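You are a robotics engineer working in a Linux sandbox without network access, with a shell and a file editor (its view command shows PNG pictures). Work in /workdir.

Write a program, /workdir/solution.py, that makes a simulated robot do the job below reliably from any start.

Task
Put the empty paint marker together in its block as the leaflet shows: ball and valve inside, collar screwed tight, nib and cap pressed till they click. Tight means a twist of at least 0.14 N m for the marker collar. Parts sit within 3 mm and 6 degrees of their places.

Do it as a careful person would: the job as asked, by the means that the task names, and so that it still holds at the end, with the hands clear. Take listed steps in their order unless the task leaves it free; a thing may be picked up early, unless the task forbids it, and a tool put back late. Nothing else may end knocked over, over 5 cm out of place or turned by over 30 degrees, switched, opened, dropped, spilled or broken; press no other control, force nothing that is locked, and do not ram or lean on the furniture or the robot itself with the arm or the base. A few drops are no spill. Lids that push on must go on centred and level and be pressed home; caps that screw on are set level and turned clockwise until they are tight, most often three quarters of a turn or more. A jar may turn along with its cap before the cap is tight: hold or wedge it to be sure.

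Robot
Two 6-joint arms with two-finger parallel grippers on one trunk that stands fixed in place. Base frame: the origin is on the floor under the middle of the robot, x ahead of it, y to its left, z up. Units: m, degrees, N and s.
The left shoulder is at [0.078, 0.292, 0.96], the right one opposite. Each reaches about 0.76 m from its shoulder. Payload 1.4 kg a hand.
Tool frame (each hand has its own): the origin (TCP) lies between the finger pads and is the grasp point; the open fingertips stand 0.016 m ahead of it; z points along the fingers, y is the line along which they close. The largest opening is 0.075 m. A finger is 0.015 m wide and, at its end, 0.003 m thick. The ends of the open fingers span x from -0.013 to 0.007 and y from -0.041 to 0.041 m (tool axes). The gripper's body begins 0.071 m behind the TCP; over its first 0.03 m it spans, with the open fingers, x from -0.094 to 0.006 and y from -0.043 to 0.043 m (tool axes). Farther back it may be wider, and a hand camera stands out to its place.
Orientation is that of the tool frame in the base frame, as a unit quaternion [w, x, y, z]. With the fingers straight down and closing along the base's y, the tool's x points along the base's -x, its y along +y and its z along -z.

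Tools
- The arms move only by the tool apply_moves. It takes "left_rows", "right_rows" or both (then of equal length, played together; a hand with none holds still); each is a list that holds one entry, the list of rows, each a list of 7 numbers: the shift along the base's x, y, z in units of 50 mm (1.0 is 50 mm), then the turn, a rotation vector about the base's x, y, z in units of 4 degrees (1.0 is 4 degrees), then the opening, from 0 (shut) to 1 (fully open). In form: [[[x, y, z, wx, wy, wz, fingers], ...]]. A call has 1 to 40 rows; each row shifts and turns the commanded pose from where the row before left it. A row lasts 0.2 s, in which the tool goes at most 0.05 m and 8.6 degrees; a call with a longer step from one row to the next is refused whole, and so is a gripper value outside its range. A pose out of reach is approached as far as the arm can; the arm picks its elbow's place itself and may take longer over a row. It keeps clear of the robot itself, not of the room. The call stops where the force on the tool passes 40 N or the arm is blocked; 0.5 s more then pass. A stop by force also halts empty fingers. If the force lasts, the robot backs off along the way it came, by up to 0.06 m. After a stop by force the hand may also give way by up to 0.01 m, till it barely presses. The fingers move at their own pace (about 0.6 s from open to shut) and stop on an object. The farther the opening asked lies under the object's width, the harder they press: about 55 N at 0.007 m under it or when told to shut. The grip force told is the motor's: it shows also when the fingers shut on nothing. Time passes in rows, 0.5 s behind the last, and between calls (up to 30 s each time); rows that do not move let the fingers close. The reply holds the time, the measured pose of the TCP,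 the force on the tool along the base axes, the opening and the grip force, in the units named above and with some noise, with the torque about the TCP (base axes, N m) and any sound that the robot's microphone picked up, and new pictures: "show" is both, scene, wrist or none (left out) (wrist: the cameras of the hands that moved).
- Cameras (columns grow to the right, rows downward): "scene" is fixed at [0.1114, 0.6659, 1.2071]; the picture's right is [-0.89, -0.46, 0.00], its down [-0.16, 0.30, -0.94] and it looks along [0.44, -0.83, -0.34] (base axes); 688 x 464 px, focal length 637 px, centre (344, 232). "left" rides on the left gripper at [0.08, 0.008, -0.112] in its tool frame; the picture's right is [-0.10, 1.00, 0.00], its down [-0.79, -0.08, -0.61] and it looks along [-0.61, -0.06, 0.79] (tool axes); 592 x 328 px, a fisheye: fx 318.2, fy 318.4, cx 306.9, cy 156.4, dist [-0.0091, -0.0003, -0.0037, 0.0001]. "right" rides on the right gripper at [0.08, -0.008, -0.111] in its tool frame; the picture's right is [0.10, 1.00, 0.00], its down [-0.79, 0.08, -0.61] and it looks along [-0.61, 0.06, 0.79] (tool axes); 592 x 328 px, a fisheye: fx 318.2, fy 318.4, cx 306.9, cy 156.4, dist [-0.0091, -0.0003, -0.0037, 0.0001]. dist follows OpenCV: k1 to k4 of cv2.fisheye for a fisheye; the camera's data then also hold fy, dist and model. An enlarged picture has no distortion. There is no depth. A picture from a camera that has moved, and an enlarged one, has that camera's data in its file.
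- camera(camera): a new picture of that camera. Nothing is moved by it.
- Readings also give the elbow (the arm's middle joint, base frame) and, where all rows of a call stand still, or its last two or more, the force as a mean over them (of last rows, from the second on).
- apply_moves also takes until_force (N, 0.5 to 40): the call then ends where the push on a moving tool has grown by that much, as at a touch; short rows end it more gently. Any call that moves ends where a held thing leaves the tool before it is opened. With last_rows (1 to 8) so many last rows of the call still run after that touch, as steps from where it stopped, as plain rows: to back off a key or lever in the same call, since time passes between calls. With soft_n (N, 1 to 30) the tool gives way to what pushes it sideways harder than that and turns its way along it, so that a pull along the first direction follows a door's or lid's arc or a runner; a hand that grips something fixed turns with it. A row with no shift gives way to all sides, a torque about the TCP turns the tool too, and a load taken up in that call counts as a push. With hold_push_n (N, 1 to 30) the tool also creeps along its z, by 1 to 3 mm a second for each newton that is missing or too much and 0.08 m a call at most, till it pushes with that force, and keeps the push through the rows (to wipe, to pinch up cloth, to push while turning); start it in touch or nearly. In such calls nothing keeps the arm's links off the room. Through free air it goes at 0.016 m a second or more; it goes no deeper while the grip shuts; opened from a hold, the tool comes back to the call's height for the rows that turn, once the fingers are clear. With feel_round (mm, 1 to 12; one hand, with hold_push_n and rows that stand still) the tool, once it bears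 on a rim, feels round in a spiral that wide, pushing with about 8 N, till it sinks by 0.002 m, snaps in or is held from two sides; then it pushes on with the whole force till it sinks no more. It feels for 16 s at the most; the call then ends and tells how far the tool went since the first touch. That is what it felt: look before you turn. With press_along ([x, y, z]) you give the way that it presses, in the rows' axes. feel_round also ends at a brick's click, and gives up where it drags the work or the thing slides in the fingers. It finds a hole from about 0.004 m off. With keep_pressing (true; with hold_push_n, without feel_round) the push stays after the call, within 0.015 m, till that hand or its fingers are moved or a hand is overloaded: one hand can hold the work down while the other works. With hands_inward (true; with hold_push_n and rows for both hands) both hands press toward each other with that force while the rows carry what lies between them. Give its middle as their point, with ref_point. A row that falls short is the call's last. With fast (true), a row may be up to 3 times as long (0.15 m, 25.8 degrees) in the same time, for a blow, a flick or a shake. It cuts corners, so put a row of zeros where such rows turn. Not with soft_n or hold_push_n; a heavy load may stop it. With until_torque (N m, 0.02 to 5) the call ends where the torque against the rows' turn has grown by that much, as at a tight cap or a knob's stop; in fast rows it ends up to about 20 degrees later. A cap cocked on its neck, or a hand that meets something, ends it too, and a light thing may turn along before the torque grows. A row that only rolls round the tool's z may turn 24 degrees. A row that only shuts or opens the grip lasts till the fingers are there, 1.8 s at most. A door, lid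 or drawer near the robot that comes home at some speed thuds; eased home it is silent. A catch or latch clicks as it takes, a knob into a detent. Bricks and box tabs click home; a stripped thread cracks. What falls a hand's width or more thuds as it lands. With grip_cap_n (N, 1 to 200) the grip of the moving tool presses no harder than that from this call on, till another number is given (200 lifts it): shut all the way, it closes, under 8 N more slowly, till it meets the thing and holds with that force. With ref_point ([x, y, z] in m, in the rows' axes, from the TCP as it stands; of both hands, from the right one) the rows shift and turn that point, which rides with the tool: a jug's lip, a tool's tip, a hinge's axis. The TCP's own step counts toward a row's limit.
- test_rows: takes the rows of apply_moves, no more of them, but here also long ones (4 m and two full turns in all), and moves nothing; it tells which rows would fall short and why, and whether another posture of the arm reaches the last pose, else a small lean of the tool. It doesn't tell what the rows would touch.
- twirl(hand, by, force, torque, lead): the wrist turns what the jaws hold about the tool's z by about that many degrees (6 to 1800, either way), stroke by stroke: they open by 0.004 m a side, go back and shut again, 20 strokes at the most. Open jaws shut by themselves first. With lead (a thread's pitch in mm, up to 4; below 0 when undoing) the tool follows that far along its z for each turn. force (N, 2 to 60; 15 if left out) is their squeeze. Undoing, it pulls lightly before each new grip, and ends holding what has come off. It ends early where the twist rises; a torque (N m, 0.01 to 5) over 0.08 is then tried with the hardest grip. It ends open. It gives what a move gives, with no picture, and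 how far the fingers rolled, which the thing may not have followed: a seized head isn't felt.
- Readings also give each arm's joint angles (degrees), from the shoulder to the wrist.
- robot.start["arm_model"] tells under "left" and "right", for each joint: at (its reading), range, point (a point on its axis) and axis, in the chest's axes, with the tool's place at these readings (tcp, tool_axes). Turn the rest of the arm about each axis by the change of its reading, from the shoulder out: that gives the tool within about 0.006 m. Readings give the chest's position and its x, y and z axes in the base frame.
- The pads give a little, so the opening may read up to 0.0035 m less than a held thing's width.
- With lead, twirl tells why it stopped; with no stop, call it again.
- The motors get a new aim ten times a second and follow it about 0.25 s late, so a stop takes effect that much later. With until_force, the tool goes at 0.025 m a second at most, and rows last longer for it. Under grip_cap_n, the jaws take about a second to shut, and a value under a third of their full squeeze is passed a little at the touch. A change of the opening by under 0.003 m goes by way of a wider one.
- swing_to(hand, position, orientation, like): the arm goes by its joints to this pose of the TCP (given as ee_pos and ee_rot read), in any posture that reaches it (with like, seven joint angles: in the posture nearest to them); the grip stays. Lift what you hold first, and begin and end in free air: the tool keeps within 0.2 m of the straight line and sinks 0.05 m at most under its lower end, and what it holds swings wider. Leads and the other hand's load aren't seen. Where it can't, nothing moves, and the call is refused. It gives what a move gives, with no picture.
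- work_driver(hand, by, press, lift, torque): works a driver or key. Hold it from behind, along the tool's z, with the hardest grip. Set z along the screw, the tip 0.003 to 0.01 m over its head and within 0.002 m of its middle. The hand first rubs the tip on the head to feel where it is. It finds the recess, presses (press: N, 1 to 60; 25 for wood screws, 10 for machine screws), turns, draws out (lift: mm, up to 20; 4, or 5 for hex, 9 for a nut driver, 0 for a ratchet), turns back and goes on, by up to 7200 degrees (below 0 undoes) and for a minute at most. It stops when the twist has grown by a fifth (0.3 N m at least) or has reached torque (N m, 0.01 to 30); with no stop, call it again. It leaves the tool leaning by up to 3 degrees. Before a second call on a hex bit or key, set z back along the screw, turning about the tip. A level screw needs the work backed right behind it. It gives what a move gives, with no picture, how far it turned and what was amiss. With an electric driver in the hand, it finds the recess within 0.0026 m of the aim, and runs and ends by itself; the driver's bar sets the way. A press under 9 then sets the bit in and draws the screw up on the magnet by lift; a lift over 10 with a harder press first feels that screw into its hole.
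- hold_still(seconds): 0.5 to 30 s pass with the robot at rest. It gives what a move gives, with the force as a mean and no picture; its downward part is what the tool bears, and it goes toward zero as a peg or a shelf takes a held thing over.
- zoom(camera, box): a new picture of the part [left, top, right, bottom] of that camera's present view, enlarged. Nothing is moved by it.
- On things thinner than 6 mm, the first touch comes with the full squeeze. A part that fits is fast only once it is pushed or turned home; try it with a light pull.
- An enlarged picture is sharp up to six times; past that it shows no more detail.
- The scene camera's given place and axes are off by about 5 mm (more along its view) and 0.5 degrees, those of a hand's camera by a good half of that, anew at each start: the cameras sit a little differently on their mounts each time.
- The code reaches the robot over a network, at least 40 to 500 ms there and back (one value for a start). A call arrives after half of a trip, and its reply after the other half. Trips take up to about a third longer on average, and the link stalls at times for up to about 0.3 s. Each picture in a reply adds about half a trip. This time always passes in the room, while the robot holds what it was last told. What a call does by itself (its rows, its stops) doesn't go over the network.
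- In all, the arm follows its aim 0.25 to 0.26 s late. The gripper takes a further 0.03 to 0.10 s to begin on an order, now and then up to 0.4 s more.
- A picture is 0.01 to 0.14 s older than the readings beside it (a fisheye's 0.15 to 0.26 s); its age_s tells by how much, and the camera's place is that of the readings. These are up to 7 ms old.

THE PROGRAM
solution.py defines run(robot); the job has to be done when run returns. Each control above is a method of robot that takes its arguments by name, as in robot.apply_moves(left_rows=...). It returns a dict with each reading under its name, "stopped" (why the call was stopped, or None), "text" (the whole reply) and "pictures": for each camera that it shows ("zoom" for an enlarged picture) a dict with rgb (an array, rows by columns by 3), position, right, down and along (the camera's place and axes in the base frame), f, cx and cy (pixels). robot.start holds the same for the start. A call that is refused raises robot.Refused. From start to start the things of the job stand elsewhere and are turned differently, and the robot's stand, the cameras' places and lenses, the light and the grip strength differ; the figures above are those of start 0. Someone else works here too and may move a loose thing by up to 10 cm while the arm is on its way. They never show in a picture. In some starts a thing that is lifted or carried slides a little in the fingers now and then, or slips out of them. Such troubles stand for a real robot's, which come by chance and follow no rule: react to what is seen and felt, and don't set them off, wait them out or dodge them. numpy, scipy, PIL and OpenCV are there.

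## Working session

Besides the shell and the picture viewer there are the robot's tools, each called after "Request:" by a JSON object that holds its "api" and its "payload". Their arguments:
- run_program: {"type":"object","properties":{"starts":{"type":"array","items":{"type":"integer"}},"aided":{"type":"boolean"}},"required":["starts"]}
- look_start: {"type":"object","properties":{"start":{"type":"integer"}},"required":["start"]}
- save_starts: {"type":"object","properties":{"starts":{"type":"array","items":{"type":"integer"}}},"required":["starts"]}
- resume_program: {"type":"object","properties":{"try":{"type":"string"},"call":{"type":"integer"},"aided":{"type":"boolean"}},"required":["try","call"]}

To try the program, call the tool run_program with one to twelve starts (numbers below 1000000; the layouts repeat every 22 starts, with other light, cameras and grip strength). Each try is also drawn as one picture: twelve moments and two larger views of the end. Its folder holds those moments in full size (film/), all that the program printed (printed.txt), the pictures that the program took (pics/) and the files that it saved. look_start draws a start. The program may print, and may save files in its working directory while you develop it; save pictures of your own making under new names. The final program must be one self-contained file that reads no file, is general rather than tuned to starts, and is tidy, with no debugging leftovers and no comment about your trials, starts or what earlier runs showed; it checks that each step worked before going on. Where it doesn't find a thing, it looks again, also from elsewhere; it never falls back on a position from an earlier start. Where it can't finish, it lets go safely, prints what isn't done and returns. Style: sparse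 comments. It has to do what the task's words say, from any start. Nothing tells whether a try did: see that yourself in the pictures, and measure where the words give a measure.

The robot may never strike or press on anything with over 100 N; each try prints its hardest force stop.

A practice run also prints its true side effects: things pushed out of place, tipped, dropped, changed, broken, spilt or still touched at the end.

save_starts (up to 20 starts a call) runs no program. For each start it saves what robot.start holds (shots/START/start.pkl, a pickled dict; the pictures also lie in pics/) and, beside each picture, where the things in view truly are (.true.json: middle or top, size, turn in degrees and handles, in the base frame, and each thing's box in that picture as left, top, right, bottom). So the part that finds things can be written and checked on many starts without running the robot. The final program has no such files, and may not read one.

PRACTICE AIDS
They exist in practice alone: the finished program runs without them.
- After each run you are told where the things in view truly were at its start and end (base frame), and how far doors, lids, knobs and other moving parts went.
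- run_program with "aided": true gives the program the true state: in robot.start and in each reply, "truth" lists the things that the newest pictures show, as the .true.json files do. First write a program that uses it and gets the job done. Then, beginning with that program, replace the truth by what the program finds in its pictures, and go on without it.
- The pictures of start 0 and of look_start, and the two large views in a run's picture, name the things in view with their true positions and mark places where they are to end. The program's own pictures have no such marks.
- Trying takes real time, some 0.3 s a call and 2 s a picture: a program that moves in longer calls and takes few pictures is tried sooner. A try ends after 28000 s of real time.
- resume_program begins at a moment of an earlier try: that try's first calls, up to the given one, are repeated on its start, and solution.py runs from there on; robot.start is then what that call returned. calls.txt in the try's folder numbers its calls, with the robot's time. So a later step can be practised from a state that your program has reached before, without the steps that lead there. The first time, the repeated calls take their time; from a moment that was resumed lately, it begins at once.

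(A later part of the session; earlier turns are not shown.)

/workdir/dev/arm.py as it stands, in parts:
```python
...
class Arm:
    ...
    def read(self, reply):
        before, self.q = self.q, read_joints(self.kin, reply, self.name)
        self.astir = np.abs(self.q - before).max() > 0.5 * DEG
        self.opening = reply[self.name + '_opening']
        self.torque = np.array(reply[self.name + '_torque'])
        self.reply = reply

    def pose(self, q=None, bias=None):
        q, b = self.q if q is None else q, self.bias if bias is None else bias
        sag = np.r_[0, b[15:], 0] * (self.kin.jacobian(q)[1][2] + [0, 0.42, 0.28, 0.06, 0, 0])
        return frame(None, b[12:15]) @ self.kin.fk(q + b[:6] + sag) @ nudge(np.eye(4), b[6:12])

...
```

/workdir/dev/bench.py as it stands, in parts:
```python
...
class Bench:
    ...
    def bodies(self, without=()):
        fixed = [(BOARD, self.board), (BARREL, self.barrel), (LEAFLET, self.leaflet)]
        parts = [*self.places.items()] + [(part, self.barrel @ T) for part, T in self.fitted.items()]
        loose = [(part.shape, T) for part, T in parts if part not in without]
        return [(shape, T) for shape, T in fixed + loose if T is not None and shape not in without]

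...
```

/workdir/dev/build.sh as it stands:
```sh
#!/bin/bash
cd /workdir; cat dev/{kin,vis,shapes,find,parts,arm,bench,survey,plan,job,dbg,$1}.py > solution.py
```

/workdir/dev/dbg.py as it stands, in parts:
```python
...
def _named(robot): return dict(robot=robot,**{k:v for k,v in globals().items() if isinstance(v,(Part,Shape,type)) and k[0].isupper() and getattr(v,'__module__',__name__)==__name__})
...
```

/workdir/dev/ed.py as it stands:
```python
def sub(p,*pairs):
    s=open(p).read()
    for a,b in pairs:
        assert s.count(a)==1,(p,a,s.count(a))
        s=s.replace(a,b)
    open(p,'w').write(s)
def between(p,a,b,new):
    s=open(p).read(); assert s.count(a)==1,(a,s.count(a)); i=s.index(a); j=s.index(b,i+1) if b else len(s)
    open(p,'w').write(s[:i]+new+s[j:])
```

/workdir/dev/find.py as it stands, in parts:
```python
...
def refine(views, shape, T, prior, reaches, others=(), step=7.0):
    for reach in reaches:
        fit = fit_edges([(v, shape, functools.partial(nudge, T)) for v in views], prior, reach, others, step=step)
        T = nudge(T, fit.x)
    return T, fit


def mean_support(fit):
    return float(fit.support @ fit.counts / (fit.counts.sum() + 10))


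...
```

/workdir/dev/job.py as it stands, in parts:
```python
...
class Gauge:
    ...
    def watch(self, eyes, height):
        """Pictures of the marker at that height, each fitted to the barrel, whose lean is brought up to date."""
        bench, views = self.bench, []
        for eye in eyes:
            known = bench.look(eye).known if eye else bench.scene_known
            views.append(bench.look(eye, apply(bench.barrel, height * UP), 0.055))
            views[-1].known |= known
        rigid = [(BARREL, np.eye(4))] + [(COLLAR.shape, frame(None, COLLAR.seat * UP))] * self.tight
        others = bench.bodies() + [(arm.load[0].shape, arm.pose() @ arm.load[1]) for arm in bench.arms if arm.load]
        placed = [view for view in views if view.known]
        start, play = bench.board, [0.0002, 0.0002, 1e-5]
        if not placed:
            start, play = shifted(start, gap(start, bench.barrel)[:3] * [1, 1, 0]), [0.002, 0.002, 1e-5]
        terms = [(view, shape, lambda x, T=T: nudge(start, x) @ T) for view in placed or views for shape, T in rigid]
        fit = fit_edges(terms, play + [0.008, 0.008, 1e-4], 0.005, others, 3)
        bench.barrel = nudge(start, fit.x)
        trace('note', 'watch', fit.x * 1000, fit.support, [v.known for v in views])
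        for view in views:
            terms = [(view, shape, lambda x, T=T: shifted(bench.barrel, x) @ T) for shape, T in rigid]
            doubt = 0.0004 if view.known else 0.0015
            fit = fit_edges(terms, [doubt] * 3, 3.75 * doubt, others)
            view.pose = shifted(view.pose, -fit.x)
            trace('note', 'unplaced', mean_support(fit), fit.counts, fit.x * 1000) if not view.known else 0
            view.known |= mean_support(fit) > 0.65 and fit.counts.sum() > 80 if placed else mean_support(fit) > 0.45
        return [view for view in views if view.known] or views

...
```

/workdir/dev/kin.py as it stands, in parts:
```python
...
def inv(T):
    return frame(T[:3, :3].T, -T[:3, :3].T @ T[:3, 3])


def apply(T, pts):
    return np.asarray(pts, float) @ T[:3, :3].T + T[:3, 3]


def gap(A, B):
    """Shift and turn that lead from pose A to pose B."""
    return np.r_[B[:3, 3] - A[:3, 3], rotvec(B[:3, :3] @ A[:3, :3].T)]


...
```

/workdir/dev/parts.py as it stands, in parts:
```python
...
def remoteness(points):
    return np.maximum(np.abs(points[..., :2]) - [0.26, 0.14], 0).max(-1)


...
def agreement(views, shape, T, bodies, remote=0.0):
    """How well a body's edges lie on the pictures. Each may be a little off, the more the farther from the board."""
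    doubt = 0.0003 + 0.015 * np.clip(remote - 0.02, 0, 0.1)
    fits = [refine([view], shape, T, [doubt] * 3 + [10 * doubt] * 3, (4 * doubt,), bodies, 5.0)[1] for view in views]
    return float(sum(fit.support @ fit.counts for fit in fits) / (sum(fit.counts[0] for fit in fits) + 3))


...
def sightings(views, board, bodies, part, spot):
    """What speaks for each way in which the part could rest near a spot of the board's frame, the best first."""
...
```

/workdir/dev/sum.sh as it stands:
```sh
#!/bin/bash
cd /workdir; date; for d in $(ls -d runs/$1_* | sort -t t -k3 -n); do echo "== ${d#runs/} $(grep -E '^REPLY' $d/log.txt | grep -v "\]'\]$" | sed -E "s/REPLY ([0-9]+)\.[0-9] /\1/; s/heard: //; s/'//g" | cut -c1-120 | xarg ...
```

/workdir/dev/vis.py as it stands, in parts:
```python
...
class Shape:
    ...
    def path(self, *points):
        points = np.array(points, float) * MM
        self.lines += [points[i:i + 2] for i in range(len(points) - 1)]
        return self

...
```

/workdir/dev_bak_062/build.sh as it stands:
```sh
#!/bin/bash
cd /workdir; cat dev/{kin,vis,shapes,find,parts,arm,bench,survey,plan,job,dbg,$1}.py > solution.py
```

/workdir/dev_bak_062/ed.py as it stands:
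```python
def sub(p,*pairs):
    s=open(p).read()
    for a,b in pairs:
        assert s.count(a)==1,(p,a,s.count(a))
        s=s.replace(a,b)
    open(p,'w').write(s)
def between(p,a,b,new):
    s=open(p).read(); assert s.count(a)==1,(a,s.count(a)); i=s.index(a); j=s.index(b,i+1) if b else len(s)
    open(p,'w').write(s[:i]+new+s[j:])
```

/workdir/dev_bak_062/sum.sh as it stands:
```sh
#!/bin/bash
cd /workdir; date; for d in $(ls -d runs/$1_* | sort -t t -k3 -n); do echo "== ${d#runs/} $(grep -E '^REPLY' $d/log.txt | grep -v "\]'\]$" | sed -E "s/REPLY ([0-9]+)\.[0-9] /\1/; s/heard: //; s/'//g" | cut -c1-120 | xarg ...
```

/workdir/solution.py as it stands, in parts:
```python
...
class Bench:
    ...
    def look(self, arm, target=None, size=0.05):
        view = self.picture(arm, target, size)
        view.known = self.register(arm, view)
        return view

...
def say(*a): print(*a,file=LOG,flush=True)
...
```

```bash
cd /workdir && grep -E "^(inspect|detected|fit . recheck|TROUBLE|pick)" runs/066_start258/log.txt | cut -c1-150; cat > dev/t_insp.py <<'EOF'
import glob,os,sys
os.chdir('/tmp')
src=''.join(open(f'/workdir/dev/{n}.py').read() for n in 'kin vis shapes find parts arm bench survey plan job dbg'.split())
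exec(src)
import io
def load(path):
    names=_named(None)
    class U(pickle.Unpickler):
        def persistent_load(s,k): return names[k]
    return U(open(path,'rb')).load()[1]
for f in sorted(glob.glob('/workdir/runs/%s/ck_insp*.pkl'%sys.argv[1])):
    b,p,views,T=load(f); spot=apply(inv(b.board),apply(T,p.middle)); print(f,spot,remoteness(spot),[v.known for v in views])
    for s in sightings(views,b.board,b.bodies([p]),p,spot):
        print('%.2f %.2f'%s[:2],s.pose[:3,2],[(np.round(mean_support(f),2),gap(s.pose,T)[:3]*1000) for T,f in [refine([v],p.shape,s.pose,[.002]*3+[.01]*3,(.005,),b.bodies([p]),5.) for v in views]])
        print([round(agreement(views,p.shape,s.pose,b.bodies([p]),r),2) for r in (0,.03,.044,.06,.08,.12)])
EOF
python dev/t_insp.py 066_start258
```

```text
detected [('cap', np.float64(1.69), array([ 459.57, -311.5 ,  740.75]), 0)]
inspect cap 3 [array([ 1.8 ,  0.9 , -0.01]), array([1.59, 0.65, 0.01])]
pick cap right [ 0.64 -0.   -0.77  0.04] (0.027599999999428308, 0.043599999999428304, array([-0.03, -0.01,  0.06]))
fit 2 recheck [ 2.53  2.    1.16  0.01 -0.03 -0.24] 0.849396778341826 0
fit 3 recheck [ 1.12 -0.42 -0.32 -0.04  0.09 -0.62] 0.7505536648642746 0
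/workdir/runs/066_start258/ck_insp1cap.pkl [ 0.32 -0.05 -0.  ] 0.05620444562272786 [False, False, True]
1.80 0.90 [-0.91 -0.42 -0.01] [(np.float64(0.89), array([-0.29,  0.56,  1.98])), (np.float64(0.86), array([2.05, 0.52, 1.26])), (np.float64(0.85), array([2.51, 0.5 , 1.67]))]
[0.6, 0.68, 0.83, 0.9, 0.9, 0.9]
1.59 0.65 [0.91 0.42 0.01] [(np.float64(0.79), array([-0.51,  1.04,  2.88])), (np.float64(0.44), array([-0.14,  0.28,  3.49])), (np.float64(0.56), array([3.19, 1.39, 1.21]))]
[0.54, 0.57, 0.64, 0.65, 0.65, 0.66]
```

```bash
cd /workdir && python - <<'EOF'
import sys; sys.path.insert(0,'dev')
from ed import sub
sub('dev/parts.py',('0.0003 + 0.015 * np.clip(remote - 0.02, 0, 0.1)','0.0003 + 0.015 * min(remote, 0.07)'))
EOF
sed -n '/^def detect/,$p' dev/parts.py; ls -t $(grep -l "detect(" dev/t*.py) | head -2; f=$(ls -t $(grep -l "detect(" dev/t*.py) | head -1); cat $f
```

```text
def detect(views, board, bodies, parts, misses=()):
    """The likeliest pose of each part, no two in one place. Misses: (part, point) where a close look found none."""
    def middle(s):
        return apply(s.pose, s.part.middle)

    def worth(s):
        missed = sum(part is s.part and math.dist(point, middle(s)) < 0.015 for part, point in misses)
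        return s.score - 2 * remoteness(apply(inv(board), middle(s))) - 0.25 * missed

    for view in views:
        view.tints = tints(view, board, [b for b in bodies if b[0] is not BOARD])
    spots = {tint: blobs(views, board, tint, 3 if tint == ORANGE else 8) for tint in {TINT[part] for part in parts}}
    seen = [s for part in parts for spot in spots[TINT[part]] for s in sightings(views, board, bodies, part, spot)]
    trace('sightings', seen)
    chosen = {}
    for s in sorted(seen, key=worth, reverse=True):
        apart = not any(intrudes(s, other) or intrudes(other, s) for other in chosen.values())
        if s.part not in chosen and worth(s) > 0.6 and apart:
            chosen[s.part] = s
    trace('note', 'detected', [(p.name, round(worth(s), 2), middle(s) * 1000, round(s.pose[2, 2])) for p, s in chosen.items()])
    return {part: s.pose for part, s in chosen.items()}
dev/t32.py
dev/t13.py
exec(open('/workdir/dev/t5.py').read())
from multiprocessing import Pool
def one(s):
    b,views,tr=survey(s); b.places={}
    G=detect.__globals__; got={}
    G['trace']=lambda k,*a: got.update(seen=a[0]) if k=='sightings' else 0
    pl=detect(views,b.board,b.bodies(),list(PARTS))
    err={p.name[:2]:round(1000*math.dist(apply(pl[p],p.middle)[:2],tr[p]['c'][:2])) if p in pl else None for p in tr}
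    others=[Sighting(0,0,p,T) for p,T in pl.items() if p is not BALL]
    balls=sorted((round(float(x.score),2) for x in got['seen'] if x.part is BALL and not any(intrudes(x,o) or intrudes(o,x) for o in others)),reverse=True)
    return s,err,balls[:2]
S=sorted({int(d.split('start')[1].split('/')[0]) for d in glob.glob('/workdir/runs/02[45]_start*/ck_survey.pkl')})
cv2.setNumThreads(0)
for s in S[int(sys.argv[1])::4]: print(*one(s))
```

```bash
cd /workdir && ( (python dev/t32.py 0; python dev/t32.py 1) > /tmp/a.txt 2>&1 & (python dev/t32.py 2; python dev/t32.py 3) > /tmp/b.txt 2>&1; wait ); cat /tmp/a.txt /tmp/b.txt | sort -n | cut -c1-120
```

```text
0 {'ba': 0, 'va': 0, 'co': 0, 'ni': 0, 'ca': 0} [1.43, 0.45]
1 {'ba': 4, 'va': 0, 'co': 0, 'ni': 0, 'ca': 0} [0.95, 0.79]
2 {'ba': 3, 'va': 0, 'co': 1, 'ni': 1, 'ca': 0} [1.34]
3 {'ba': 4, 'va': 1, 'co': 0, 'ni': 1, 'ca': 1} [1.22]
4 {'ba': 1, 'va': 0, 'co': 1, 'ni': 0, 'ca': 0} [1.32, 0.59]
5 {'ba': 2, 'va': 0, 'co': 1, 'ni': 0, 'ca': 1} [1.46, 1.01]
6 {'ba': 1, 'va': 1, 'co': 0, 'ni': 1, 'ca': 1} [1.4, 0.64]
7 {'ba': 2, 'va': 0, 'co': 0, 'ni': 0, 'ca': 0} [1.44, 0.43]
8 {'ba': 3, 'va': 1, 'co': 0, 'ni': 1, 'ca': 1} [1.24, 0.19]
9 {'ba': 0, 'va': 0, 'co': 1, 'ni': 0, 'ca': 1} [1.39, 0.61]
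10 {'ba': 2, 'va': 0, 'co': 0, 'ni': 1, 'ca': 0} [1.15, 0.7]
11 {'ba': 2, 'va': 0, 'co': 0, 'ni': 0, 'ca': 1} [1.25, 0.68]
12 {'ba': 1, 'va': 0, 'co': 1, 'ni': 1, 'ca': 1} [1.43, 0.73]
13 {'ba': 3, 'va': 1, 'co': 0, 'ni': 1, 'ca': 1} [1.23, 0.29]
14 {'ba': 1, 'va': 1, 'co': 0, 'ni': 0, 'ca': 0} [1.36]
15 {'ba': 2, 'va': 0, 'co': 0, 'ni': 0, 'ca': 0} [1.37, 0.54]
16 {'ba': 1, 'va': 0, 'co': 0, 'ni': 0, 'ca': 0} [1.42, 0.7]
17 {'ba': 2, 'va': 0, 'co': 0, 'ni': 0, 'ca': 0} [1.47]
18 {'ba': 3, 'va': 1, 'co': 1, 'ni': 6, 'ca': 1} [1.18, 0.51]
19 {'ba': 3, 'va': 0, 'co': 0, 'ni': 0, 'ca': 0} [1.19, 0.61]
20 {'ba': 0, 'va': 0, 'co': 1, 'ni': 1, 'ca': 1} [1.44]
21 {'ba': 1, 'va': 1, 'co': 1, 'ni': 1, 'ca': 1} [1.43, 0.78]
```

```bash
cd /workdir && python - <<'EOF'
import sys; sys.path.insert(0,'dev')
from ed import sub
sub('dev/job.py',('''        for eye in eyes:
            known = bench.look(eye).known if eye else bench.scene_known
''','''        for eye in eyes if bench.scene_known else filter(None, eyes):
            known = eye is None or bench.look(eye).known
'''))
EOF
dev/build.sh e15; cat >> solution.py <<'EOF'
_anchor=Bench.anchor
def _blind(self,arm,view):
    ok=_anchor(self,arm,view)
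    if arm: return ok
    say('scene would be',ok); self.scene_known=False; return False
Bench.anchor=_blind
EOF
python -m py_compile solution.py
```

```text
(no output)
```

Request:
{"api": "run_program", "payload": {"starts": [1011,264,266,269,273,275]}}

```text
start 1011: the program ran to its end; ended at 1491 s after 716 calls; force stops 0; side effects: none; picture: runs/067_start1011/film.png
truly, at the start (base frame, m): mixing ball middle [0.419, 0.172, 0.763], turned 164.0 degrees; marker valve middle [0.513, -0.071, 0.775], turned -15.0 degrees; marker collar middle [0.628, 0.017, 0.753], turned 135.0 degrees; felt nib middle [0.436, -0.091, 0.757], turned 59.0 degrees; jumbo marker cap middle [0.422, -0.057, 0.753], turned 139.0 degrees; empty marker barrel middle [0.438, 0.071, 0.81], turned -45.0 degrees; marker filling board middle [0.438, 0.071, 0.767], turned -45.0 degrees; paint marker leaflet middle [0.634, 0.17, 0.873], turned -41.0 degrees
truly, at the end (base frame, m): mixing ball middle [0.441, 0.067, 0.766], turned 135.0 degrees; marker collar middle [0.438, 0.071, 0.871], turned 82.0 degrees; felt nib middle [0.438, 0.071, 0.895], turned 82.0 degrees; jumbo marker cap middle [0.438, 0.071, 0.893], turned -170.0 degrees; empty marker barrel middle [0.438, 0.071, 0.81], turned -49.0 degrees; paint marker leaflet middle [0.634, 0.17, 0.873], turned -41.0 degrees; marker filling board middle [0.439, 0.071, 0.767], turned -45.0 degrees
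no clear way for the right arm
no clear way for the right arm

start 264: the program ran to its end; ended at 919 s after 600 calls; force stops 0; side effects: none; picture: runs/067_start264/film.png
truly, at the start (base frame, m): mixing ball middle [0.538, 0.167, 0.763], turned -108.0 degrees; marker valve middle [0.582, 0.169, 0.775], turned 52.0 degrees; marker collar middle [0.481, 0.163, 0.762], turned 114.0 degrees; felt nib middle [0.498, 0.032, 0.775], turned -74.0 degrees; jumbo marker cap middle [0.53, -0.098, 0.782], turned -72.0 degrees; empty marker barrel middle [0.56, 0.04, 0.81], turned -90.0 degrees; marker filling board middle [0.56, 0.04, 0.767], turned -90.0 degrees
truly, at the end (base frame, m): marker collar middle [0.56, 0.039, 0.871], turned 99.0 degrees; felt nib middle [0.56, 0.039, 0.895], turned -81.0 degrees; jumbo marker cap middle [0.56, 0.039, 0.893], turned -49.0 degrees; empty marker barrel middle [0.56, 0.039, 0.81], turned -88.0 degrees

start 266: the program ran to its end; ended at 1104 s after 648 calls; force stops 0; side effects: none; picture: runs/067_start266/film.png
truly, at the start (base frame, m): mixing ball middle [0.52, -0.199, 0.763], turned -63.0 degrees; marker valve middle [0.546, 0.131, 0.775], turned -43.0 degrees; marker collar middle [0.674, -0.161, 0.753], turned -87.0 degrees; felt nib middle [0.475, 0.096, 0.757], turned -178.0 degrees; jumbo marker cap middle [0.503, 0.179, 0.782], turned -72.0 degrees
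truly, at the end (base frame, m): mixing ball middle [0.564, -0.013, 0.766], turned -118.0 degrees; marker valve middle [0.56, -0.01, 0.857], turned -65.0 degrees; marker collar middle [0.56, -0.01, 0.871], turned -103.0 degrees; felt nib middle [0.56, -0.01, 0.895], turned -102.0 degrees; jumbo marker cap middle [0.56, -0.01, 0.893], turned -88.0 degrees

start 269: the program ran to its end; ended at 1148 s after 640 calls; force stops 0; side effects: none; picture: runs/067_start269/film.png
truly, at the start (base frame, m): mixing ball middle [0.366, -0.187, 0.763], turned -40.0 degrees; marker valve middle [0.34, -0.057, 0.757], turned -34.0 degrees; marker collar middle [0.496, -0.177, 0.753], turned 29.0 degrees; felt nib middle [0.407, 0.025, 0.745], turned -135.0 degrees; jumbo marker cap middle [0.623, -0.032, 0.753], turned -138.0 degrees; empty marker barrel middle [0.424, -0.085, 0.81], turned -135.0 degrees; marker filling board middle [0.424, -0.085, 0.767], turned -135.0 degrees; paint marker leaflet middle [0.664, -0.201, 0.873], turned -130.0 degrees
truly, at the end (base frame, m): mixing ball middle [0.418, -0.084, 0.766], turned -50.0 degrees; marker valve middle [0.423, -0.085, 0.857], turned -17.0 degrees; marker collar middle [0.423, -0.085, 0.871], turned 104.0 degrees; felt nib middle [0.423, -0.085, 0.895], turned 104.0 degrees; jumbo marker cap middle [0.423, -0.085, 0.893], turned 16.0 degrees; empty marker barrel middle [0.423, -0.085, 0.81], turned -137.0 degrees; paint marker leaflet middle [0.664, -0.201, 0.873], turned -130.0 degrees; marker filling board middle [0.423, -0.085, 0.767], turned -135.0 degrees

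start 273: the program ran to its end; ended at 1203 s after 674 calls; force stops 0; side effects: none; picture: runs/067_start273/film.png
truly, at the start (base frame, m): mixing ball middle [0.575, -0.012, 0.763], turned -111.0 degrees; marker valve middle [0.485, -0.148, 0.748], turned -161.0 degrees; marker collar middle [0.426, 0.084, 0.753], turned -126.0 degrees; felt nib middle [0.355, -0.02, 0.757], turned 90.0 degrees; jumbo marker cap middle [0.231, -0.113, 0.754], turned 40.0 degrees; empty marker barrel middle [0.424, -0.085, 0.81], turned -135.0 degrees; marker filling board middle [0.424, -0.085, 0.767], turned -135.0 degrees; paint marker leaflet middle [0.572, -0.354, 0.873], turned -132.0 degrees
truly, at the end (base frame, m): mixing ball middle [0.425, -0.081, 0.766], turned -78.0 degrees; marker collar middle [0.424, -0.085, 0.871], turned 42.0 degrees; felt nib middle [0.424, -0.085, 0.895], turned 42.0 degrees; jumbo marker cap middle [0.424, -0.085, 0.893], turned -25.0 degrees; paint marker leaflet middle [0.572, -0.354, 0.873], turned -132.0 degrees; empty marker barrel middle [0.424, -0.085, 0.81], turned -136.0 degrees; marker filling board middle [0.424, -0.085, 0.767], turned -135.0 degrees

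start 275: the program ran to its end; ended at 1159 s after 561 calls; force stops 0; side effects: none; picture: runs/067_start275/film.png
truly, at the start (base frame, m): mixing ball middle [0.565, 0.003, 0.763], turned -163.0 degrees; marker valve middle [0.574, 0.288, 0.775], turned -111.0 degrees; marker collar middle [0.497, 0.137, 0.78], turned -102.0 degrees; felt nib middle [0.418, 0.189, 0.757], turned -74.0 degrees; jumbo marker cap middle [0.398, 0.128, 0.753], turned 91.0 degrees; empty marker barrel middle [0.51, 0.09, 0.81], turned -90.0 degrees; marker filling board middle [0.51, 0.09, 0.767], turned -90.0 degrees
truly, at the end (base frame, m): marker valve middle [0.513, 0.093, 0.857], turned -141.0 degrees; marker collar middle [0.513, 0.093, 0.871], turned -46.0 degrees; felt nib middle [0.513, 0.093, 0.895], turned -46.0 degrees; jumbo marker cap middle [0.513, 0.093, 0.893], turned -137.0 degrees; empty marker barrel middle [0.513, 0.093, 0.81], turned -90.0 degrees; marker filling board middle [0.512, 0.093, 0.767], turned -90.0 degrees
```

```bash
cd /workdir && dev/sum.sh 067 2>&1 | tail -60; grep -h "scene would be" runs/067_*/log.txt | head -20; ls runs | tail -8
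```

```text
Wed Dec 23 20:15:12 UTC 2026
== 067_start264 181[thud] 764[snap] 908[snap] DONE True
== 067_start266 183[thud] 934[snap] 1091[snap] DONE True
== 067_start269 181[thud] 898[snap] 1137[snap] DONE True
== 067_start273 199[thud] 958[snap] 1191[snap] DONE True
== 067_start275 219[thud] 966[snap] 1145[snap] DONE True
== 067_start1011 241[thud] 1264[snap] 1477[snap] DONE True
  2 TROUBLE no clear way for the right arm [attempt, g, install, g, screw, hold_barrel, go, travel]
scene would be True
scene would be True
scene would be True
scene would be True
scene would be True
scene would be True
scene would be True
scene would be True
scene would be True
scene would be True
scene would be True
scene would be True
065_start301
066_start258
067_start1011
067_start264
067_start266
067_start269
067_start273
067_start275
```

```bash
cd /workdir && cat dev/final.py && wc -l dev/*.py | tail -30
```

```text
import ast,sys,re,collections
src=''.join(open(f'/workdir/dev/{n}.py').read() for n in 'kin vis shapes find parts arm bench survey plan job main'.split())
lines=src.split('\n'); drop=set()
for node in ast.walk(ast.parse(src)):
    if isinstance(node,ast.Expr) and lines[node.lineno-1].strip().startswith('trace('):
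        drop|=set(range(node.lineno-1,node.end_lineno))
src='\n'.join(l for i,l in enumerate(lines) if i not in drop)
a='(mean_support(fit), T, fit)'; assert src.count(a)==1
src=src.replace(a,'(mean_support(fit), T)')
assert 'trace' not in src
tree=ast.parse(src)
open('/workdir/solution.py','w').write(src)
used=collections.Counter()
for n in ast.walk(tree):
    if isinstance(n,ast.Name) and isinstance(n.ctx,ast.Load): used[n.id]+=1
    if isinstance(n,ast.Attribute) and isinstance(n.ctx,ast.Load): used[n.attr]+=1
for n in ast.walk(tree):
    if isinstance(n,(ast.FunctionDef,ast.ClassDef)) and not used[n.name] and n.name not in('run','__init__'): print('unused def',n.name)
    if isinstance(n,ast.Attribute) and isinstance(n.ctx,ast.Store) and not used[n.attr]: print('unused attr',n.attr)
    if isinstance(n,ast.FunctionDef):
        loads={m.id for m in ast.walk(n) if isinstance(m,ast.Name) and isinstance(m.ctx,ast.Load)}
        for m in ast.walk(n):
            name=m.id if isinstance(m,ast.Name) and isinstance(m.ctx,ast.Store) else m.arg if isinstance(m,ast.arg) else None
            if name and name not in loads and name not in('_',): print('unused local',n.name,name)
for n in tree.body:
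    if isinstance(n,ast.Assign):
        for m in ast.walk(n):
            if isinstance(m,ast.Name) and isinstance(m.ctx,ast.Store) and not used[m.id]: print('unused global',m.id)
L=src.split('\n'); print(len(L),'lines;',sum(len(l)>120 for l in L),'over 120; longest',max(map(len,L)))
     8 dev/t17.py
    11 dev/t18.py
    46 dev/t19.py
     6 dev/t2.py
    22 dev/t20.py
    14 dev/t21.py
    23 dev/t22.py
    15 dev/t23.py
    27 dev/t24.py
    14 dev/t25.py
    11 dev/t26.py
    12 dev/t27.py
     8 dev/t28.py
     7 dev/t29.py
    11 dev/t3.py
    20 dev/t30.py
    20 dev/t31.py
    14 dev/t32.py
    16 dev/t4.py
    19 dev/t5.py
     5 dev/t6.py
     5 dev/t7.py
    10 dev/t8.py
    14 dev/t9.py
    15 dev/t_insp.py
    41 dev/t_nib.py
    36 dev/t_scene.py
     9 dev/t_scene2.py
   223 dev/vis.py
  8499 total
```

```bash
cd /workdir && grep -n -B12 -A12 "TROUBLE" runs/067_start1011/log.txt | cut -c1-220 | head -120
```

```text
118-swing 0.01 [ 2.18 -2.36 -1.47]
119-swing -0.01 [-0.05  1.73 -7.39]
120-dip [-0.05  1.73 -7.39]
121-reg left [0.] [0.] [0. 0. 0. 0. 0. 0.]
122-reg left [0.] [0.] [0. 0. 0. 0. 0. 0.]
123-reg right [0.] [0.] [0. 0. 0. 0. 0. 0.]
124-watch [ 0.08 -0.01  0.   -7.97  4.04 -0.  ] [0.89] [False, True]
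125-unplaced 0.1418087282330051 [2.] [-0.41 -0.77  0.01]
126-fit 18 collar [ 0.25  0.74 -0.02  0.21 -0.42 -0.  ] [0.79] [201.]
127-seated collar 6.98787294705136 [-2.54 -0.35 -7.87  0.7 ]
128-CHECKPOINT 2scr1 333
129-twist cost 2.9081436538451775
130:TROUBLE no clear way for the right arm ['attempt', 'g', 'install', 'g', 'screw', 'hold_barrel', 'go', 'travel']
131-CHECKPOINT 2ins2 339
132-watch [ 0.16  0.28  0.    0.61  3.54 -0.  ] [0.83] [True]
133-fit 19 collar [ 0.62 -0.4  -0.28 -0.1  -0.12 -0.  ] [0.81] [235.]
134-seated collar 6.71745934019094 [-2.7   0.71 -0.23  0.17]
135-CHECKPOINT 2scr2 346
136-twist cost 2.9803392321752336
137:TROUBLE no clear way for the right arm ['attempt', 'g', 'install', 'g', 'screw', 'hold_barrel', 'go', 'travel']
138-CHECKPOINT 2ins3 351
139-watch [ 0.18  0.27  0.    0.4   3.29 -0.  ] [0.82] [True]
140-fit 20 collar [ 0.62 -0.41 -0.3  -0.07 -0.12 -0.  ] [0.82] [236.]
141-seated collar 6.703223669541653 [-2.39  0.72 -0.67  0.16]
142-CHECKPOINT 2scr3 358
143-twist cost 3.1736593489656943
144-reg left [0.] [0.] [0. 0. 0. 0. 0. 0.]
145-fit 21 collar [-0.53  1.19  0.45  0.29 -0.05  0.  ] [0.88] [245.]
146-followed 6.703223669541653 [ 0.09  0.78 98.15  3.89 -3.02 -0.01]
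147-collar grip 20.9
148-idle [0.06 0.07 0.07 0.08 0.05 0.07 0.12 0.04 0.05 0.1  0.05]
149-fit 22 collar [ 0.23  0.23 -0.64 -0.47  0.34  0.  ] [0.86] [230.]
```

```bash
cd /workdir && python dev/final.py && cp solution.py dev/final_068.py && python -c "import ast;ast.parse(open('solution.py').read())" && python -c "
import importlib.util
s=importlib.util.spec_from_file_location('s','solution.py');m=importlib.util.module_from_spec(s);s.loader.exec_module(m);print('ok')"
```

```text
2254 lines; 0 over 120; longest 120
ok
```

```bash
cd /workdir && grep -n "^class \|^def \|    def " solution.py | sed -n 1,260p | awk -F: '{printf "%s:%s; ", $1, $2}' | sed 's/    def //g; s/(self[^;]*//g' | cut -c1-7000
```

```text
26:def unit(v); 31:def rot(v); 35:def rotvec(R); 39:def frame(R=None, p=(0, 0, 0)); 47:def inv(T); 51:def apply(T, pts); 55:def gap(A, B); 60:def nudge(T, d); 64:def shifted(T, d); 68:def level(x, y, z, yaw); 72:def bearing(v); 76:def wrap(angle, period=2 * math.pi); 80:class Kinematics; 83:__init__; 100:links; 108:fk; 111:chain; 117:jacobian; 121:folded; 126:rough_ik; 146:def read_pose(reply, hand); 151:def read_joints(kin, reply, hand); 162:def half_spaces(points); 167:def circle(r, z, n=20, x=0.0, y=0.0); 172:class Shape; 175:__init__; 179:solid; 191:box; 194:path; 199:oblong; 203:ring; 207:lathe; 214:sphere; 220:points; 223:lowest; 226:contour; 253:hides; 264:class View; 267:__init__; 275:pixels; 278:project; 281:scale; 284:inside; 288:sample(image, uv); 293:mask; 307:sees; 315:outline; 324:steps; 344:def fit_edges(terms, prior, reach, others=(), rounds=2, step=7.0); 385:def board_shape(); 408:def hand_shape(opening); 419:def finger_edges(opening); 429:def leaflet_shape(); 444:class Part; 452:__init__; 479:def hues(view); 490:def lattice(half, step); 495:def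 refine(views, shape, T, prior, reaches, others=(), step=7.0); 502:def mean_support(fit); 506:def locate_board(view, heights, expected=None); 537:def locate_leaflet(view, table, others); 577:def ramp(x, low, high); 581:def tints(view, board, others); 613:def remoteness(points); 617:def floor_at(points); 623:def stances(part); 638:def contrast(views, part, poses, shifts); 655:def likeness(views, part, poses, shifts); 676:def blobs(views, board, tint, count); 692:def best_views(views, point, bodies, count); 699:def agreement(views, shape, T, bodies, remote=0.0); 706:def rest_fit(views, part, T, bodies, reaches=(0.004, 0.0012), remote=0.0); 711:    place(x, middle=T @ pivot); 720:def sightings(views, board, bodies, part, spot); 746:def intrudes(a, b); 752:def detect(views, board, bodies, parts, misses=()); 754:middle(s); 757:worth(s); 775:class Trouble(Exception); 779:def camera_pose(picture); 785:def hand_spheres(opening, eye); 799:class Arm; 813:__init__; 828:read; 835:pose; 840:rough_joints; 844:reach; 849:joints; 856:slack; 863:body_room; 872:spheres; 883:camera_model; 894:correct; 899:send; 923:calm; 929:resync; 937:lead; 942:follow; 957:effort; 962:tap; 969:glide; 976:sweep; 979:nod; 985:settle; 1019:grip; 1023:relax; 1028:withdraw; 1045:def tool_axes(azimuth, tilt); 1050:def spacing(a, b); 1060:class Bench; 1061:__init__; 1071:base; 1074:bodies; 1080:obstacles; 1096:    clearance(spheres); 1110:route; 1116:    clear(q); 1121:    stretch(a, b); 1126:    hints(); 1155:travel; 1173:go; 1178:park; 1186:hidden(eye, target, bodies); 1192:vantages; 1211:go_look; 1218:screens; 1230:picture; 1249:overview; 1254:register; 1280:anchor; 1299:look; 1304:set_board; 1308:find_fingers; 1330:class Scout; 1337:__init__; 1340:lookouts; 1350:find_board; 1362:find_leaflet; 1372:find_hand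; 1381:track; 1392:panorama; 1406:tour; 1416:forget; 1420:prepare; 1431:search; 1445:in_place; 1454:review; 1466:inspect; 1474:    close_look(pitch, turn); 1495:locate; 1514:def holding(height, yaw, tilt, pinch=PINCHES[0][0]); 1519:def strain(arm, T); 1528:def facings(part); 1532:def level_frame(part, T); 1542:def holds(part, T); 1549:def handles(part, T); 1562:def girth(part, hold); 1569:class Planner; 1570:__init__; 1574:way_in(arm, T, width, room); 1576:    leeway(shift, gape); 1597:best(options, check); 1607:goals; 1612:delivery; 1613:    check(goal); 1623:usable; 1632:deliverable; 1644:choose; 1648:    check(arm, hold); 1656:free_spots; 1665:detour; 1674:        check(place); 1685:postures; 1693:twist; 1720:pressing; 1732:    check(arm, hold, width); 1740:def askew(T); 1744:class Gauge; 1745:__init__; 1748:watch; 1772:best_fit; 1783:held; 1801:seated; 1820:follow_collar; 1834:face; 1843:onlookers; 1846:ball; 1856:slot; 1875:class Job; 1876:__init__; 1881:heard; 1885:clicked; 1888:recheck; 1899:pick; 1926:set_down; 1943:perched; 1946:fetch; 1964:bring; 1973:    above(height, aside=(0, 0)); 1987:foot; 1992:entered; 1996:centre; 2000:aim; 2012:pass_nib; 2024:enter; 2041:lower; 2048:release; 2054:confirm; 2071:put_in; 2092:height; 2099:hold_barrel; 2113:hold_collar(arm, force); 2118:tighten; 2132:screw; 2139:    stance(yaw); 2142:    arc(a, b, step=7 * DEG); 2174:press; 2205:install; 2214:recover; 2228:attempt; 2236:persist; 2246:def run(robot); 
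```

Request:
{"api": "run_program", "payload": {"starts": [308,309,310,311,312,313,314,315,316,317,318,319]}}

```text
start 308: the program ran to its end; ended at 1148 s after 605 calls; force stops 0; side effects: none; picture: runs/068_start308/film.png
truly, at the start (base frame, m): mixing ball middle [0.538, 0.167, 0.763], turned -108.0 degrees; marker valve middle [0.582, 0.169, 0.775], turned 52.0 degrees; marker collar middle [0.481, 0.163, 0.762], turned 114.0 degrees; felt nib middle [0.498, 0.032, 0.775], turned -74.0 degrees; jumbo marker cap middle [0.53, -0.098, 0.782], turned -72.0 degrees; empty marker barrel middle [0.56, 0.04, 0.81], turned -90.0 degrees; marker filling board middle [0.56, 0.04, 0.767], turned -90.0 degrees
truly, at the end (base frame, m): marker valve middle [0.561, 0.04, 0.857], turned 40.0 degrees; marker collar middle [0.56, 0.04, 0.871], turned 101.0 degrees; jumbo marker cap middle [0.56, 0.04, 0.893], turned -60.0 degrees; empty marker barrel middle [0.56, 0.04, 0.81], turned -89.0 degrees
The marker is put together.

start 309: the program ran to its end; ended at 1125 s after 596 calls; force stops 0; side effects: none; picture: runs/068_start309/film.png
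truly, at the start (base frame, m): mixing ball middle [0.541, -0.152, 0.763], turned -167.0 degrees; marker valve middle [0.554, -0.002, 0.775], turned -96.0 degrees; marker collar middle [0.489, -0.114, 0.78], turned 100.0 degrees; felt nib middle [0.529, 0.082, 0.775], turned -86.0 degrees; jumbo marker cap middle [0.453, 0.168, 0.782], turned 101.0 degrees; empty marker barrel middle [0.51, 0.04, 0.81], turned -90.0 degrees; marker filling board middle [0.51, 0.04, 0.767], turned -90.0 degrees
truly, at the end (base frame, m): marker valve middle [0.51, 0.04, 0.857], turned -162.0 degrees; marker collar middle [0.51, 0.04, 0.871], turned -10.0 degrees; felt nib middle [0.51, 0.04, 0.895], turned -9.0 degrees; jumbo marker cap middle [0.51, 0.04, 0.893], turned 94.0 degrees; empty marker barrel middle [0.51, 0.04, 0.81], turned -91.0 degrees
The marker is put together.

start 310: the program ran to its end; ended at 1386 s after 708 calls; force stops 0; side effects: none; picture: runs/068_start310/film.png
truly, at the start (base frame, m): mixing ball middle [0.52, -0.199, 0.763], turned -63.0 degrees; marker valve middle [0.546, 0.131, 0.775], turned -43.0 degrees; marker collar middle [0.674, -0.161, 0.753], turned -87.0 degrees; felt nib middle [0.475, 0.096, 0.757], turned -178.0 degrees; jumbo marker cap middle [0.503, 0.179, 0.782], turned -72.0 degrees
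truly, at the end (base frame, m): mixing ball middle [0.564, -0.009, 0.766], turned -13.0 degrees; marker valve middle [0.56, -0.011, 0.857], turned -84.0 degrees; marker collar middle [0.56, -0.01, 0.871], turned -102.0 degrees; felt nib middle [0.56, -0.01, 0.895], turned -103.0 degrees; jumbo marker cap middle [0.56, -0.01, 0.893], turned -86.0 degrees
The marker is put together.

start 311: the program ran to its end; ended at 1217 s after 638 calls; force stops 0; side effects: none; picture: runs/068_start311/film.png
truly, at the start (base frame, m): mixing ball middle [0.547, 0.012, 0.763], turned 156.0 degrees; marker valve middle [0.413, 0.103, 0.775], turned -155.0 degrees; marker collar middle [0.52, -0.049, 0.78], turned -79.0 degrees; felt nib middle [0.427, -0.023, 0.747], turned -179.0 degrees; jumbo marker cap middle [0.472, 0.115, 0.782], turned -59.0 degrees; empty marker barrel middle [0.438, 0.071, 0.81], turned -45.0 degrees; marker filling board middle [0.438, 0.071, 0.767], turned -45.0 degrees; paint marker leaflet middle [0.605, 0.197, 0.873], turned -42.0 degrees
truly, at the end (base frame, m): marker valve middle [0.437, 0.07, 0.857], turned -141.0 degrees; marker collar middle [0.437, 0.071, 0.871], turned -68.0 degrees; felt nib middle [0.437, 0.071, 0.895], turned -68.0 degrees; jumbo marker cap middle [0.437, 0.071, 0.893], turned -36.0 degrees; paint marker leaflet middle [0.605, 0.197, 0.873], turned -42.0 degrees; empty marker barrel middle [0.437, 0.071, 0.81], turned -48.0 degrees; marker filling board middle [0.437, 0.07, 0.767], turned -45.0 degrees
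The marker is put together.

start 312: the program ran to its end; ended at 1552 s after 951 calls; force stops 0; side effects: none; picture: runs/068_start312/film.png
truly, at the start (base frame, m): mixing ball middle [0.602, 0.24, 0.763], turned 14.0 degrees; marker valve middle [0.503, 0.086, 0.775], turned -130.0 degrees; marker collar middle [0.454, 0.163, 0.753], turned 98.0 degrees; felt nib middle [0.456, -0.006, 0.757], turned 130.0 degrees; jumbo marker cap middle [0.528, 0.223, 0.782], turned 150.0 degrees; empty marker barrel middle [0.56, 0.09, 0.81], turned -90.0 degrees; marker filling board middle [0.56, 0.09, 0.767], turned -90.0 degrees
truly, at the end (base frame, m): marker valve middle [0.559, 0.088, 0.857], turned -134.0 degrees; marker collar middle [0.559, 0.088, 0.871], turned -33.0 degrees; felt nib middle [0.559, 0.088, 0.895], turned -32.0 degrees; jumbo marker cap middle [0.559, 0.088, 0.893], turned 163.0 degrees; empty marker barrel middle [0.559, 0.088, 0.81], turned -94.0 degrees; marker filling board middle [0.559, 0.088, 0.767], turned -90.0 degrees; paint marker leaflet middle [0.753, 0.228, 0.873], turned -88.0 degrees
the left arm fell short: stopped in row 10 (left hand): the held thing left the tool; the commanded pose is now the measured one
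found no way to pick up the nib
found no way to pick up the nib
The marker is put together.

start 313: the program ran to its end; ended at 1335 s after 807 calls; force stops 0; side effects: none; picture: runs/068_start313/film.png
truly, at the start (base frame, m): mixing ball middle [0.366, -0.187, 0.763], turned -40.0 degrees; marker valve middle [0.34, -0.057, 0.757], turned -34.0 degrees; marker collar middle [0.496, -0.177, 0.753], turned 29.0 degrees; felt nib middle [0.407, 0.024, 0.745], turned -135.0 degrees; jumbo marker cap middle [0.623, -0.032, 0.753], turned -138.0 degrees; empty marker barrel middle [0.424, -0.085, 0.81], turned -135.0 degrees; marker filling board middle [0.424, -0.085, 0.767], turned -135.0 degrees; paint marker leaflet middle [0.664, -0.201, 0.873], turned -130.0 degrees
truly, at the end (base frame, m): mixing ball middle [0.427, -0.088, 0.766], turned 38.0 degrees; marker valve middle [0.424, -0.084, 0.857], turned -16.0 degrees; marker collar middle [0.424, -0.084, 0.871], turned -127.0 degrees; felt nib middle [0.424, -0.084, 0.895], turned 53.0 degrees; jumbo marker cap middle [0.424, -0.084, 0.893], turned 141.0 degrees; empty marker barrel middle [0.424, -0.084, 0.81], turned -137.0 degrees; paint marker leaflet middle [0.664, -0.201, 0.873], turned -130.0 degrees; marker filling board middle [0.424, -0.085, 0.767], turned -135.0 degrees
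the right arm fell short: stopped in row 9 (right hand): the held thing left the tool; the commanded pose is now the measured one
the cap is no longer where it was
The marker is put together.

start 314: the program ran to its end; ended at 845 s after 561 calls; force stops 0; side effects: none; picture: runs/068_start314/film.png
truly, at the start (base frame, m): mixing ball middle [0.445, 0.005, 0.763], turned 29.0 degrees; marker valve middle [0.456, -0.054, 0.757], turned -157.0 degrees; marker collar middle [0.544, -0.069, 0.78], turned 20.0 degrees; felt nib middle [0.37, 0.016, 0.757], turned -53.0 degrees; jumbo marker cap middle [0.363, 0.067, 0.782], turned 52.0 degrees; empty marker barrel middle [0.438, 0.071, 0.81], turned -45.0 degrees; marker filling board middle [0.438, 0.071, 0.767], turned -45.0 degrees; paint marker leaflet middle [0.523, 0.307, 0.873], turned -34.0 degrees
truly, at the end (base frame, m): marker valve middle [0.438, 0.071, 0.857], turned -141.0 degrees; marker collar middle [0.438, 0.071, 0.871], turned 34.0 degrees; felt nib middle [0.438, 0.071, 0.895], turned 34.0 degrees; jumbo marker cap middle [0.438, 0.071, 0.893], turned 104.0 degrees; paint marker leaflet middle [0.523, 0.307, 0.873], turned -34.0 degrees; empty marker barrel middle [0.438, 0.071, 0.81], turned -47.0 degrees; marker filling board middle [0.438, 0.071, 0.767], turned -45.0 degrees
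The marker is put together.

start 315: the program ran to its end; ended at 1148 s after 685 calls; force stops 0; side effects: none; picture: runs/068_start315/film.png
truly, at the start (base frame, m): mixing ball middle [0.613, 0.117, 0.763], turned -166.0 degrees; marker valve middle [0.53, 0.067, 0.775], turned 54.0 degrees; marker collar middle [0.515, -0.253, 0.78], turned -168.0 degrees; felt nib middle [0.471, -0.091, 0.757], turned -169.0 degrees; jumbo marker cap middle [0.514, -0.189, 0.782], turned 21.0 degrees; empty marker barrel middle [0.56, -0.06, 0.81], turned -90.0 degrees; marker filling board middle [0.56, -0.06, 0.767], turned -90.0 degrees
truly, at the end (base frame, m): marker valve middle [0.559, -0.061, 0.857], turned 31.0 degrees; marker collar middle [0.56, -0.06, 0.871], turned -152.0 degrees; felt nib middle [0.56, -0.06, 0.895], turned -152.0 degrees; jumbo marker cap middle [0.56, -0.06, 0.893], turned 36.0 degrees; empty marker barrel middle [0.56, -0.06, 0.81], turned -88.0 degrees
The marker is put together.

start 316: the program ran to its end; ended at 1069 s after 659 calls; force stops 0; side effects: none; picture: runs/068_start316/film.png
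truly, at the start (base frame, m): mixing ball middle [0.481, 0.095, 0.763], turned -64.0 degrees; marker valve middle [0.465, 0.044, 0.775], turned -134.0 degrees; marker collar middle [0.663, -0.058, 0.753], turned -117.0 degrees; felt nib middle [0.392, 0.093, 0.775], turned -17.0 degrees; jumbo marker cap middle [0.511, -0.075, 0.782], turned 5.0 degrees; empty marker barrel middle [0.438, 0.071, 0.81], turned -45.0 degrees; marker filling board middle [0.438, 0.071, 0.767], turned -45.0 degrees; paint marker leaflet middle [0.595, 0.27, 0.873], turned -56.0 degrees
truly, at the end (base frame, m): marker valve middle [0.438, 0.069, 0.857], turned 140.0 degrees; marker collar middle [0.438, 0.068, 0.871], turned -173.0 degrees; felt nib middle [0.438, 0.068, 0.895], turned 8.0 degrees; jumbo marker cap middle [0.438, 0.068, 0.893], turned 22.0 degrees; paint marker leaflet middle [0.595, 0.27, 0.873], turned -56.0 degrees; empty marker barrel middle [0.438, 0.068, 0.81], turned -48.0 degrees; marker filling board middle [0.439, 0.068, 0.767], turned -45.0 degrees
The marker is put together.

start 317: the program ran to its end; ended at 1075 s after 721 calls; force stops 0; side effects: none; picture: runs/068_start317/film.png
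truly, at the start (base frame, m): mixing ball middle [0.575, -0.012, 0.763], turned -111.0 degrees; marker valve middle [0.485, -0.148, 0.748], turned -161.0 degrees; marker collar middle [0.426, 0.084, 0.753], turned -126.0 degrees; felt nib middle [0.355, -0.02, 0.757], turned 90.0 degrees; jumbo marker cap middle [0.231, -0.113, 0.754], turned 40.0 degrees; empty marker barrel middle [0.424, -0.085, 0.81], turned -135.0 degrees; marker filling board middle [0.424, -0.085, 0.767], turned -135.0 degrees; paint marker leaflet middle [0.572, -0.354, 0.873], turned -132.0 degrees
truly, at the end (base frame, m): marker valve middle [0.425, -0.085, 0.857], turned 44.0 degrees; marker collar middle [0.425, -0.085, 0.871], turned 31.0 degrees; felt nib middle [0.425, -0.085, 0.895], turned 32.0 degrees; jumbo marker cap middle [0.425, -0.085, 0.893], turned 12.0 degrees; paint marker leaflet middle [0.572, -0.354, 0.873], turned -132.0 degrees; empty marker barrel middle [0.425, -0.085, 0.81], turned -136.0 degrees; marker filling board middle [0.424, -0.085, 0.767], turned -135.0 degrees
The marker is put together.

start 318: the program ran to its end; ended at 951 s after 599 calls; force stops 0; side effects: none; picture: runs/068_start318/film.png
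truly, at the start (base frame, m): marker valve middle [0.494, 0.076, 0.775], turned 129.0 degrees; marker collar middle [0.534, -0.056, 0.78], turned 4.0 degrees; felt nib middle [0.336, -0.062, 0.757], turned -104.0 degrees; jumbo marker cap middle [0.435, -0.018, 0.782], turned 160.0 degrees; empty marker barrel middle [0.424, -0.085, 0.81], turned -135.0 degrees; marker filling board middle [0.424, -0.085, 0.767], turned -135.0 degrees; paint marker leaflet middle [0.561, -0.322, 0.873], turned -124.0 degrees
truly, at the end (base frame, m): marker valve middle [0.424, -0.084, 0.857], turned 113.0 degrees; marker collar middle [0.424, -0.085, 0.871], turned 1.0 degrees; felt nib middle [0.424, -0.085, 0.895], turned -179.0 degrees; jumbo marker cap middle [0.424, -0.085, 0.893], turned -170.0 degrees; paint marker leaflet middle [0.561, -0.322, 0.873], turned -124.0 degrees; empty marker barrel middle [0.424, -0.085, 0.81], turned -136.0 degrees; marker filling board middle [0.424, -0.084, 0.767], turned -135.0 degrees
The marker is put together.

start 319: the program ran to its end; ended at 1068 s after 638 calls; force stops 0; side effects: none; picture: runs/068_start319/film.png
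truly, at the start (base frame, m): mixing ball middle [0.565, 0.003, 0.763], turned -163.0 degrees; marker valve middle [0.574, 0.288, 0.775], turned -111.0 degrees; marker collar middle [0.497, 0.137, 0.78], turned -102.0 degrees; felt nib middle [0.418, 0.189, 0.757], turned -74.0 degrees; jumbo marker cap middle [0.398, 0.128, 0.753], turned 91.0 degrees; empty marker barrel middle [0.51, 0.09, 0.81], turned -90.0 degrees; marker filling board middle [0.51, 0.09, 0.767], turned -90.0 degrees
truly, at the end (base frame, m): marker valve middle [0.512, 0.092, 0.857], turned -141.0 degrees; marker collar middle [0.512, 0.092, 0.871], turned -41.0 degrees; felt nib middle [0.512, 0.092, 0.895], turned -41.0 degrees; jumbo marker cap middle [0.512, 0.092, 0.893], turned 3.0 degrees; empty marker barrel middle [0.512, 0.092, 0.81], turned -87.0 degrees; marker filling board middle [0.512, 0.092, 0.767], turned -90.0 degrees
The marker is put together.
```

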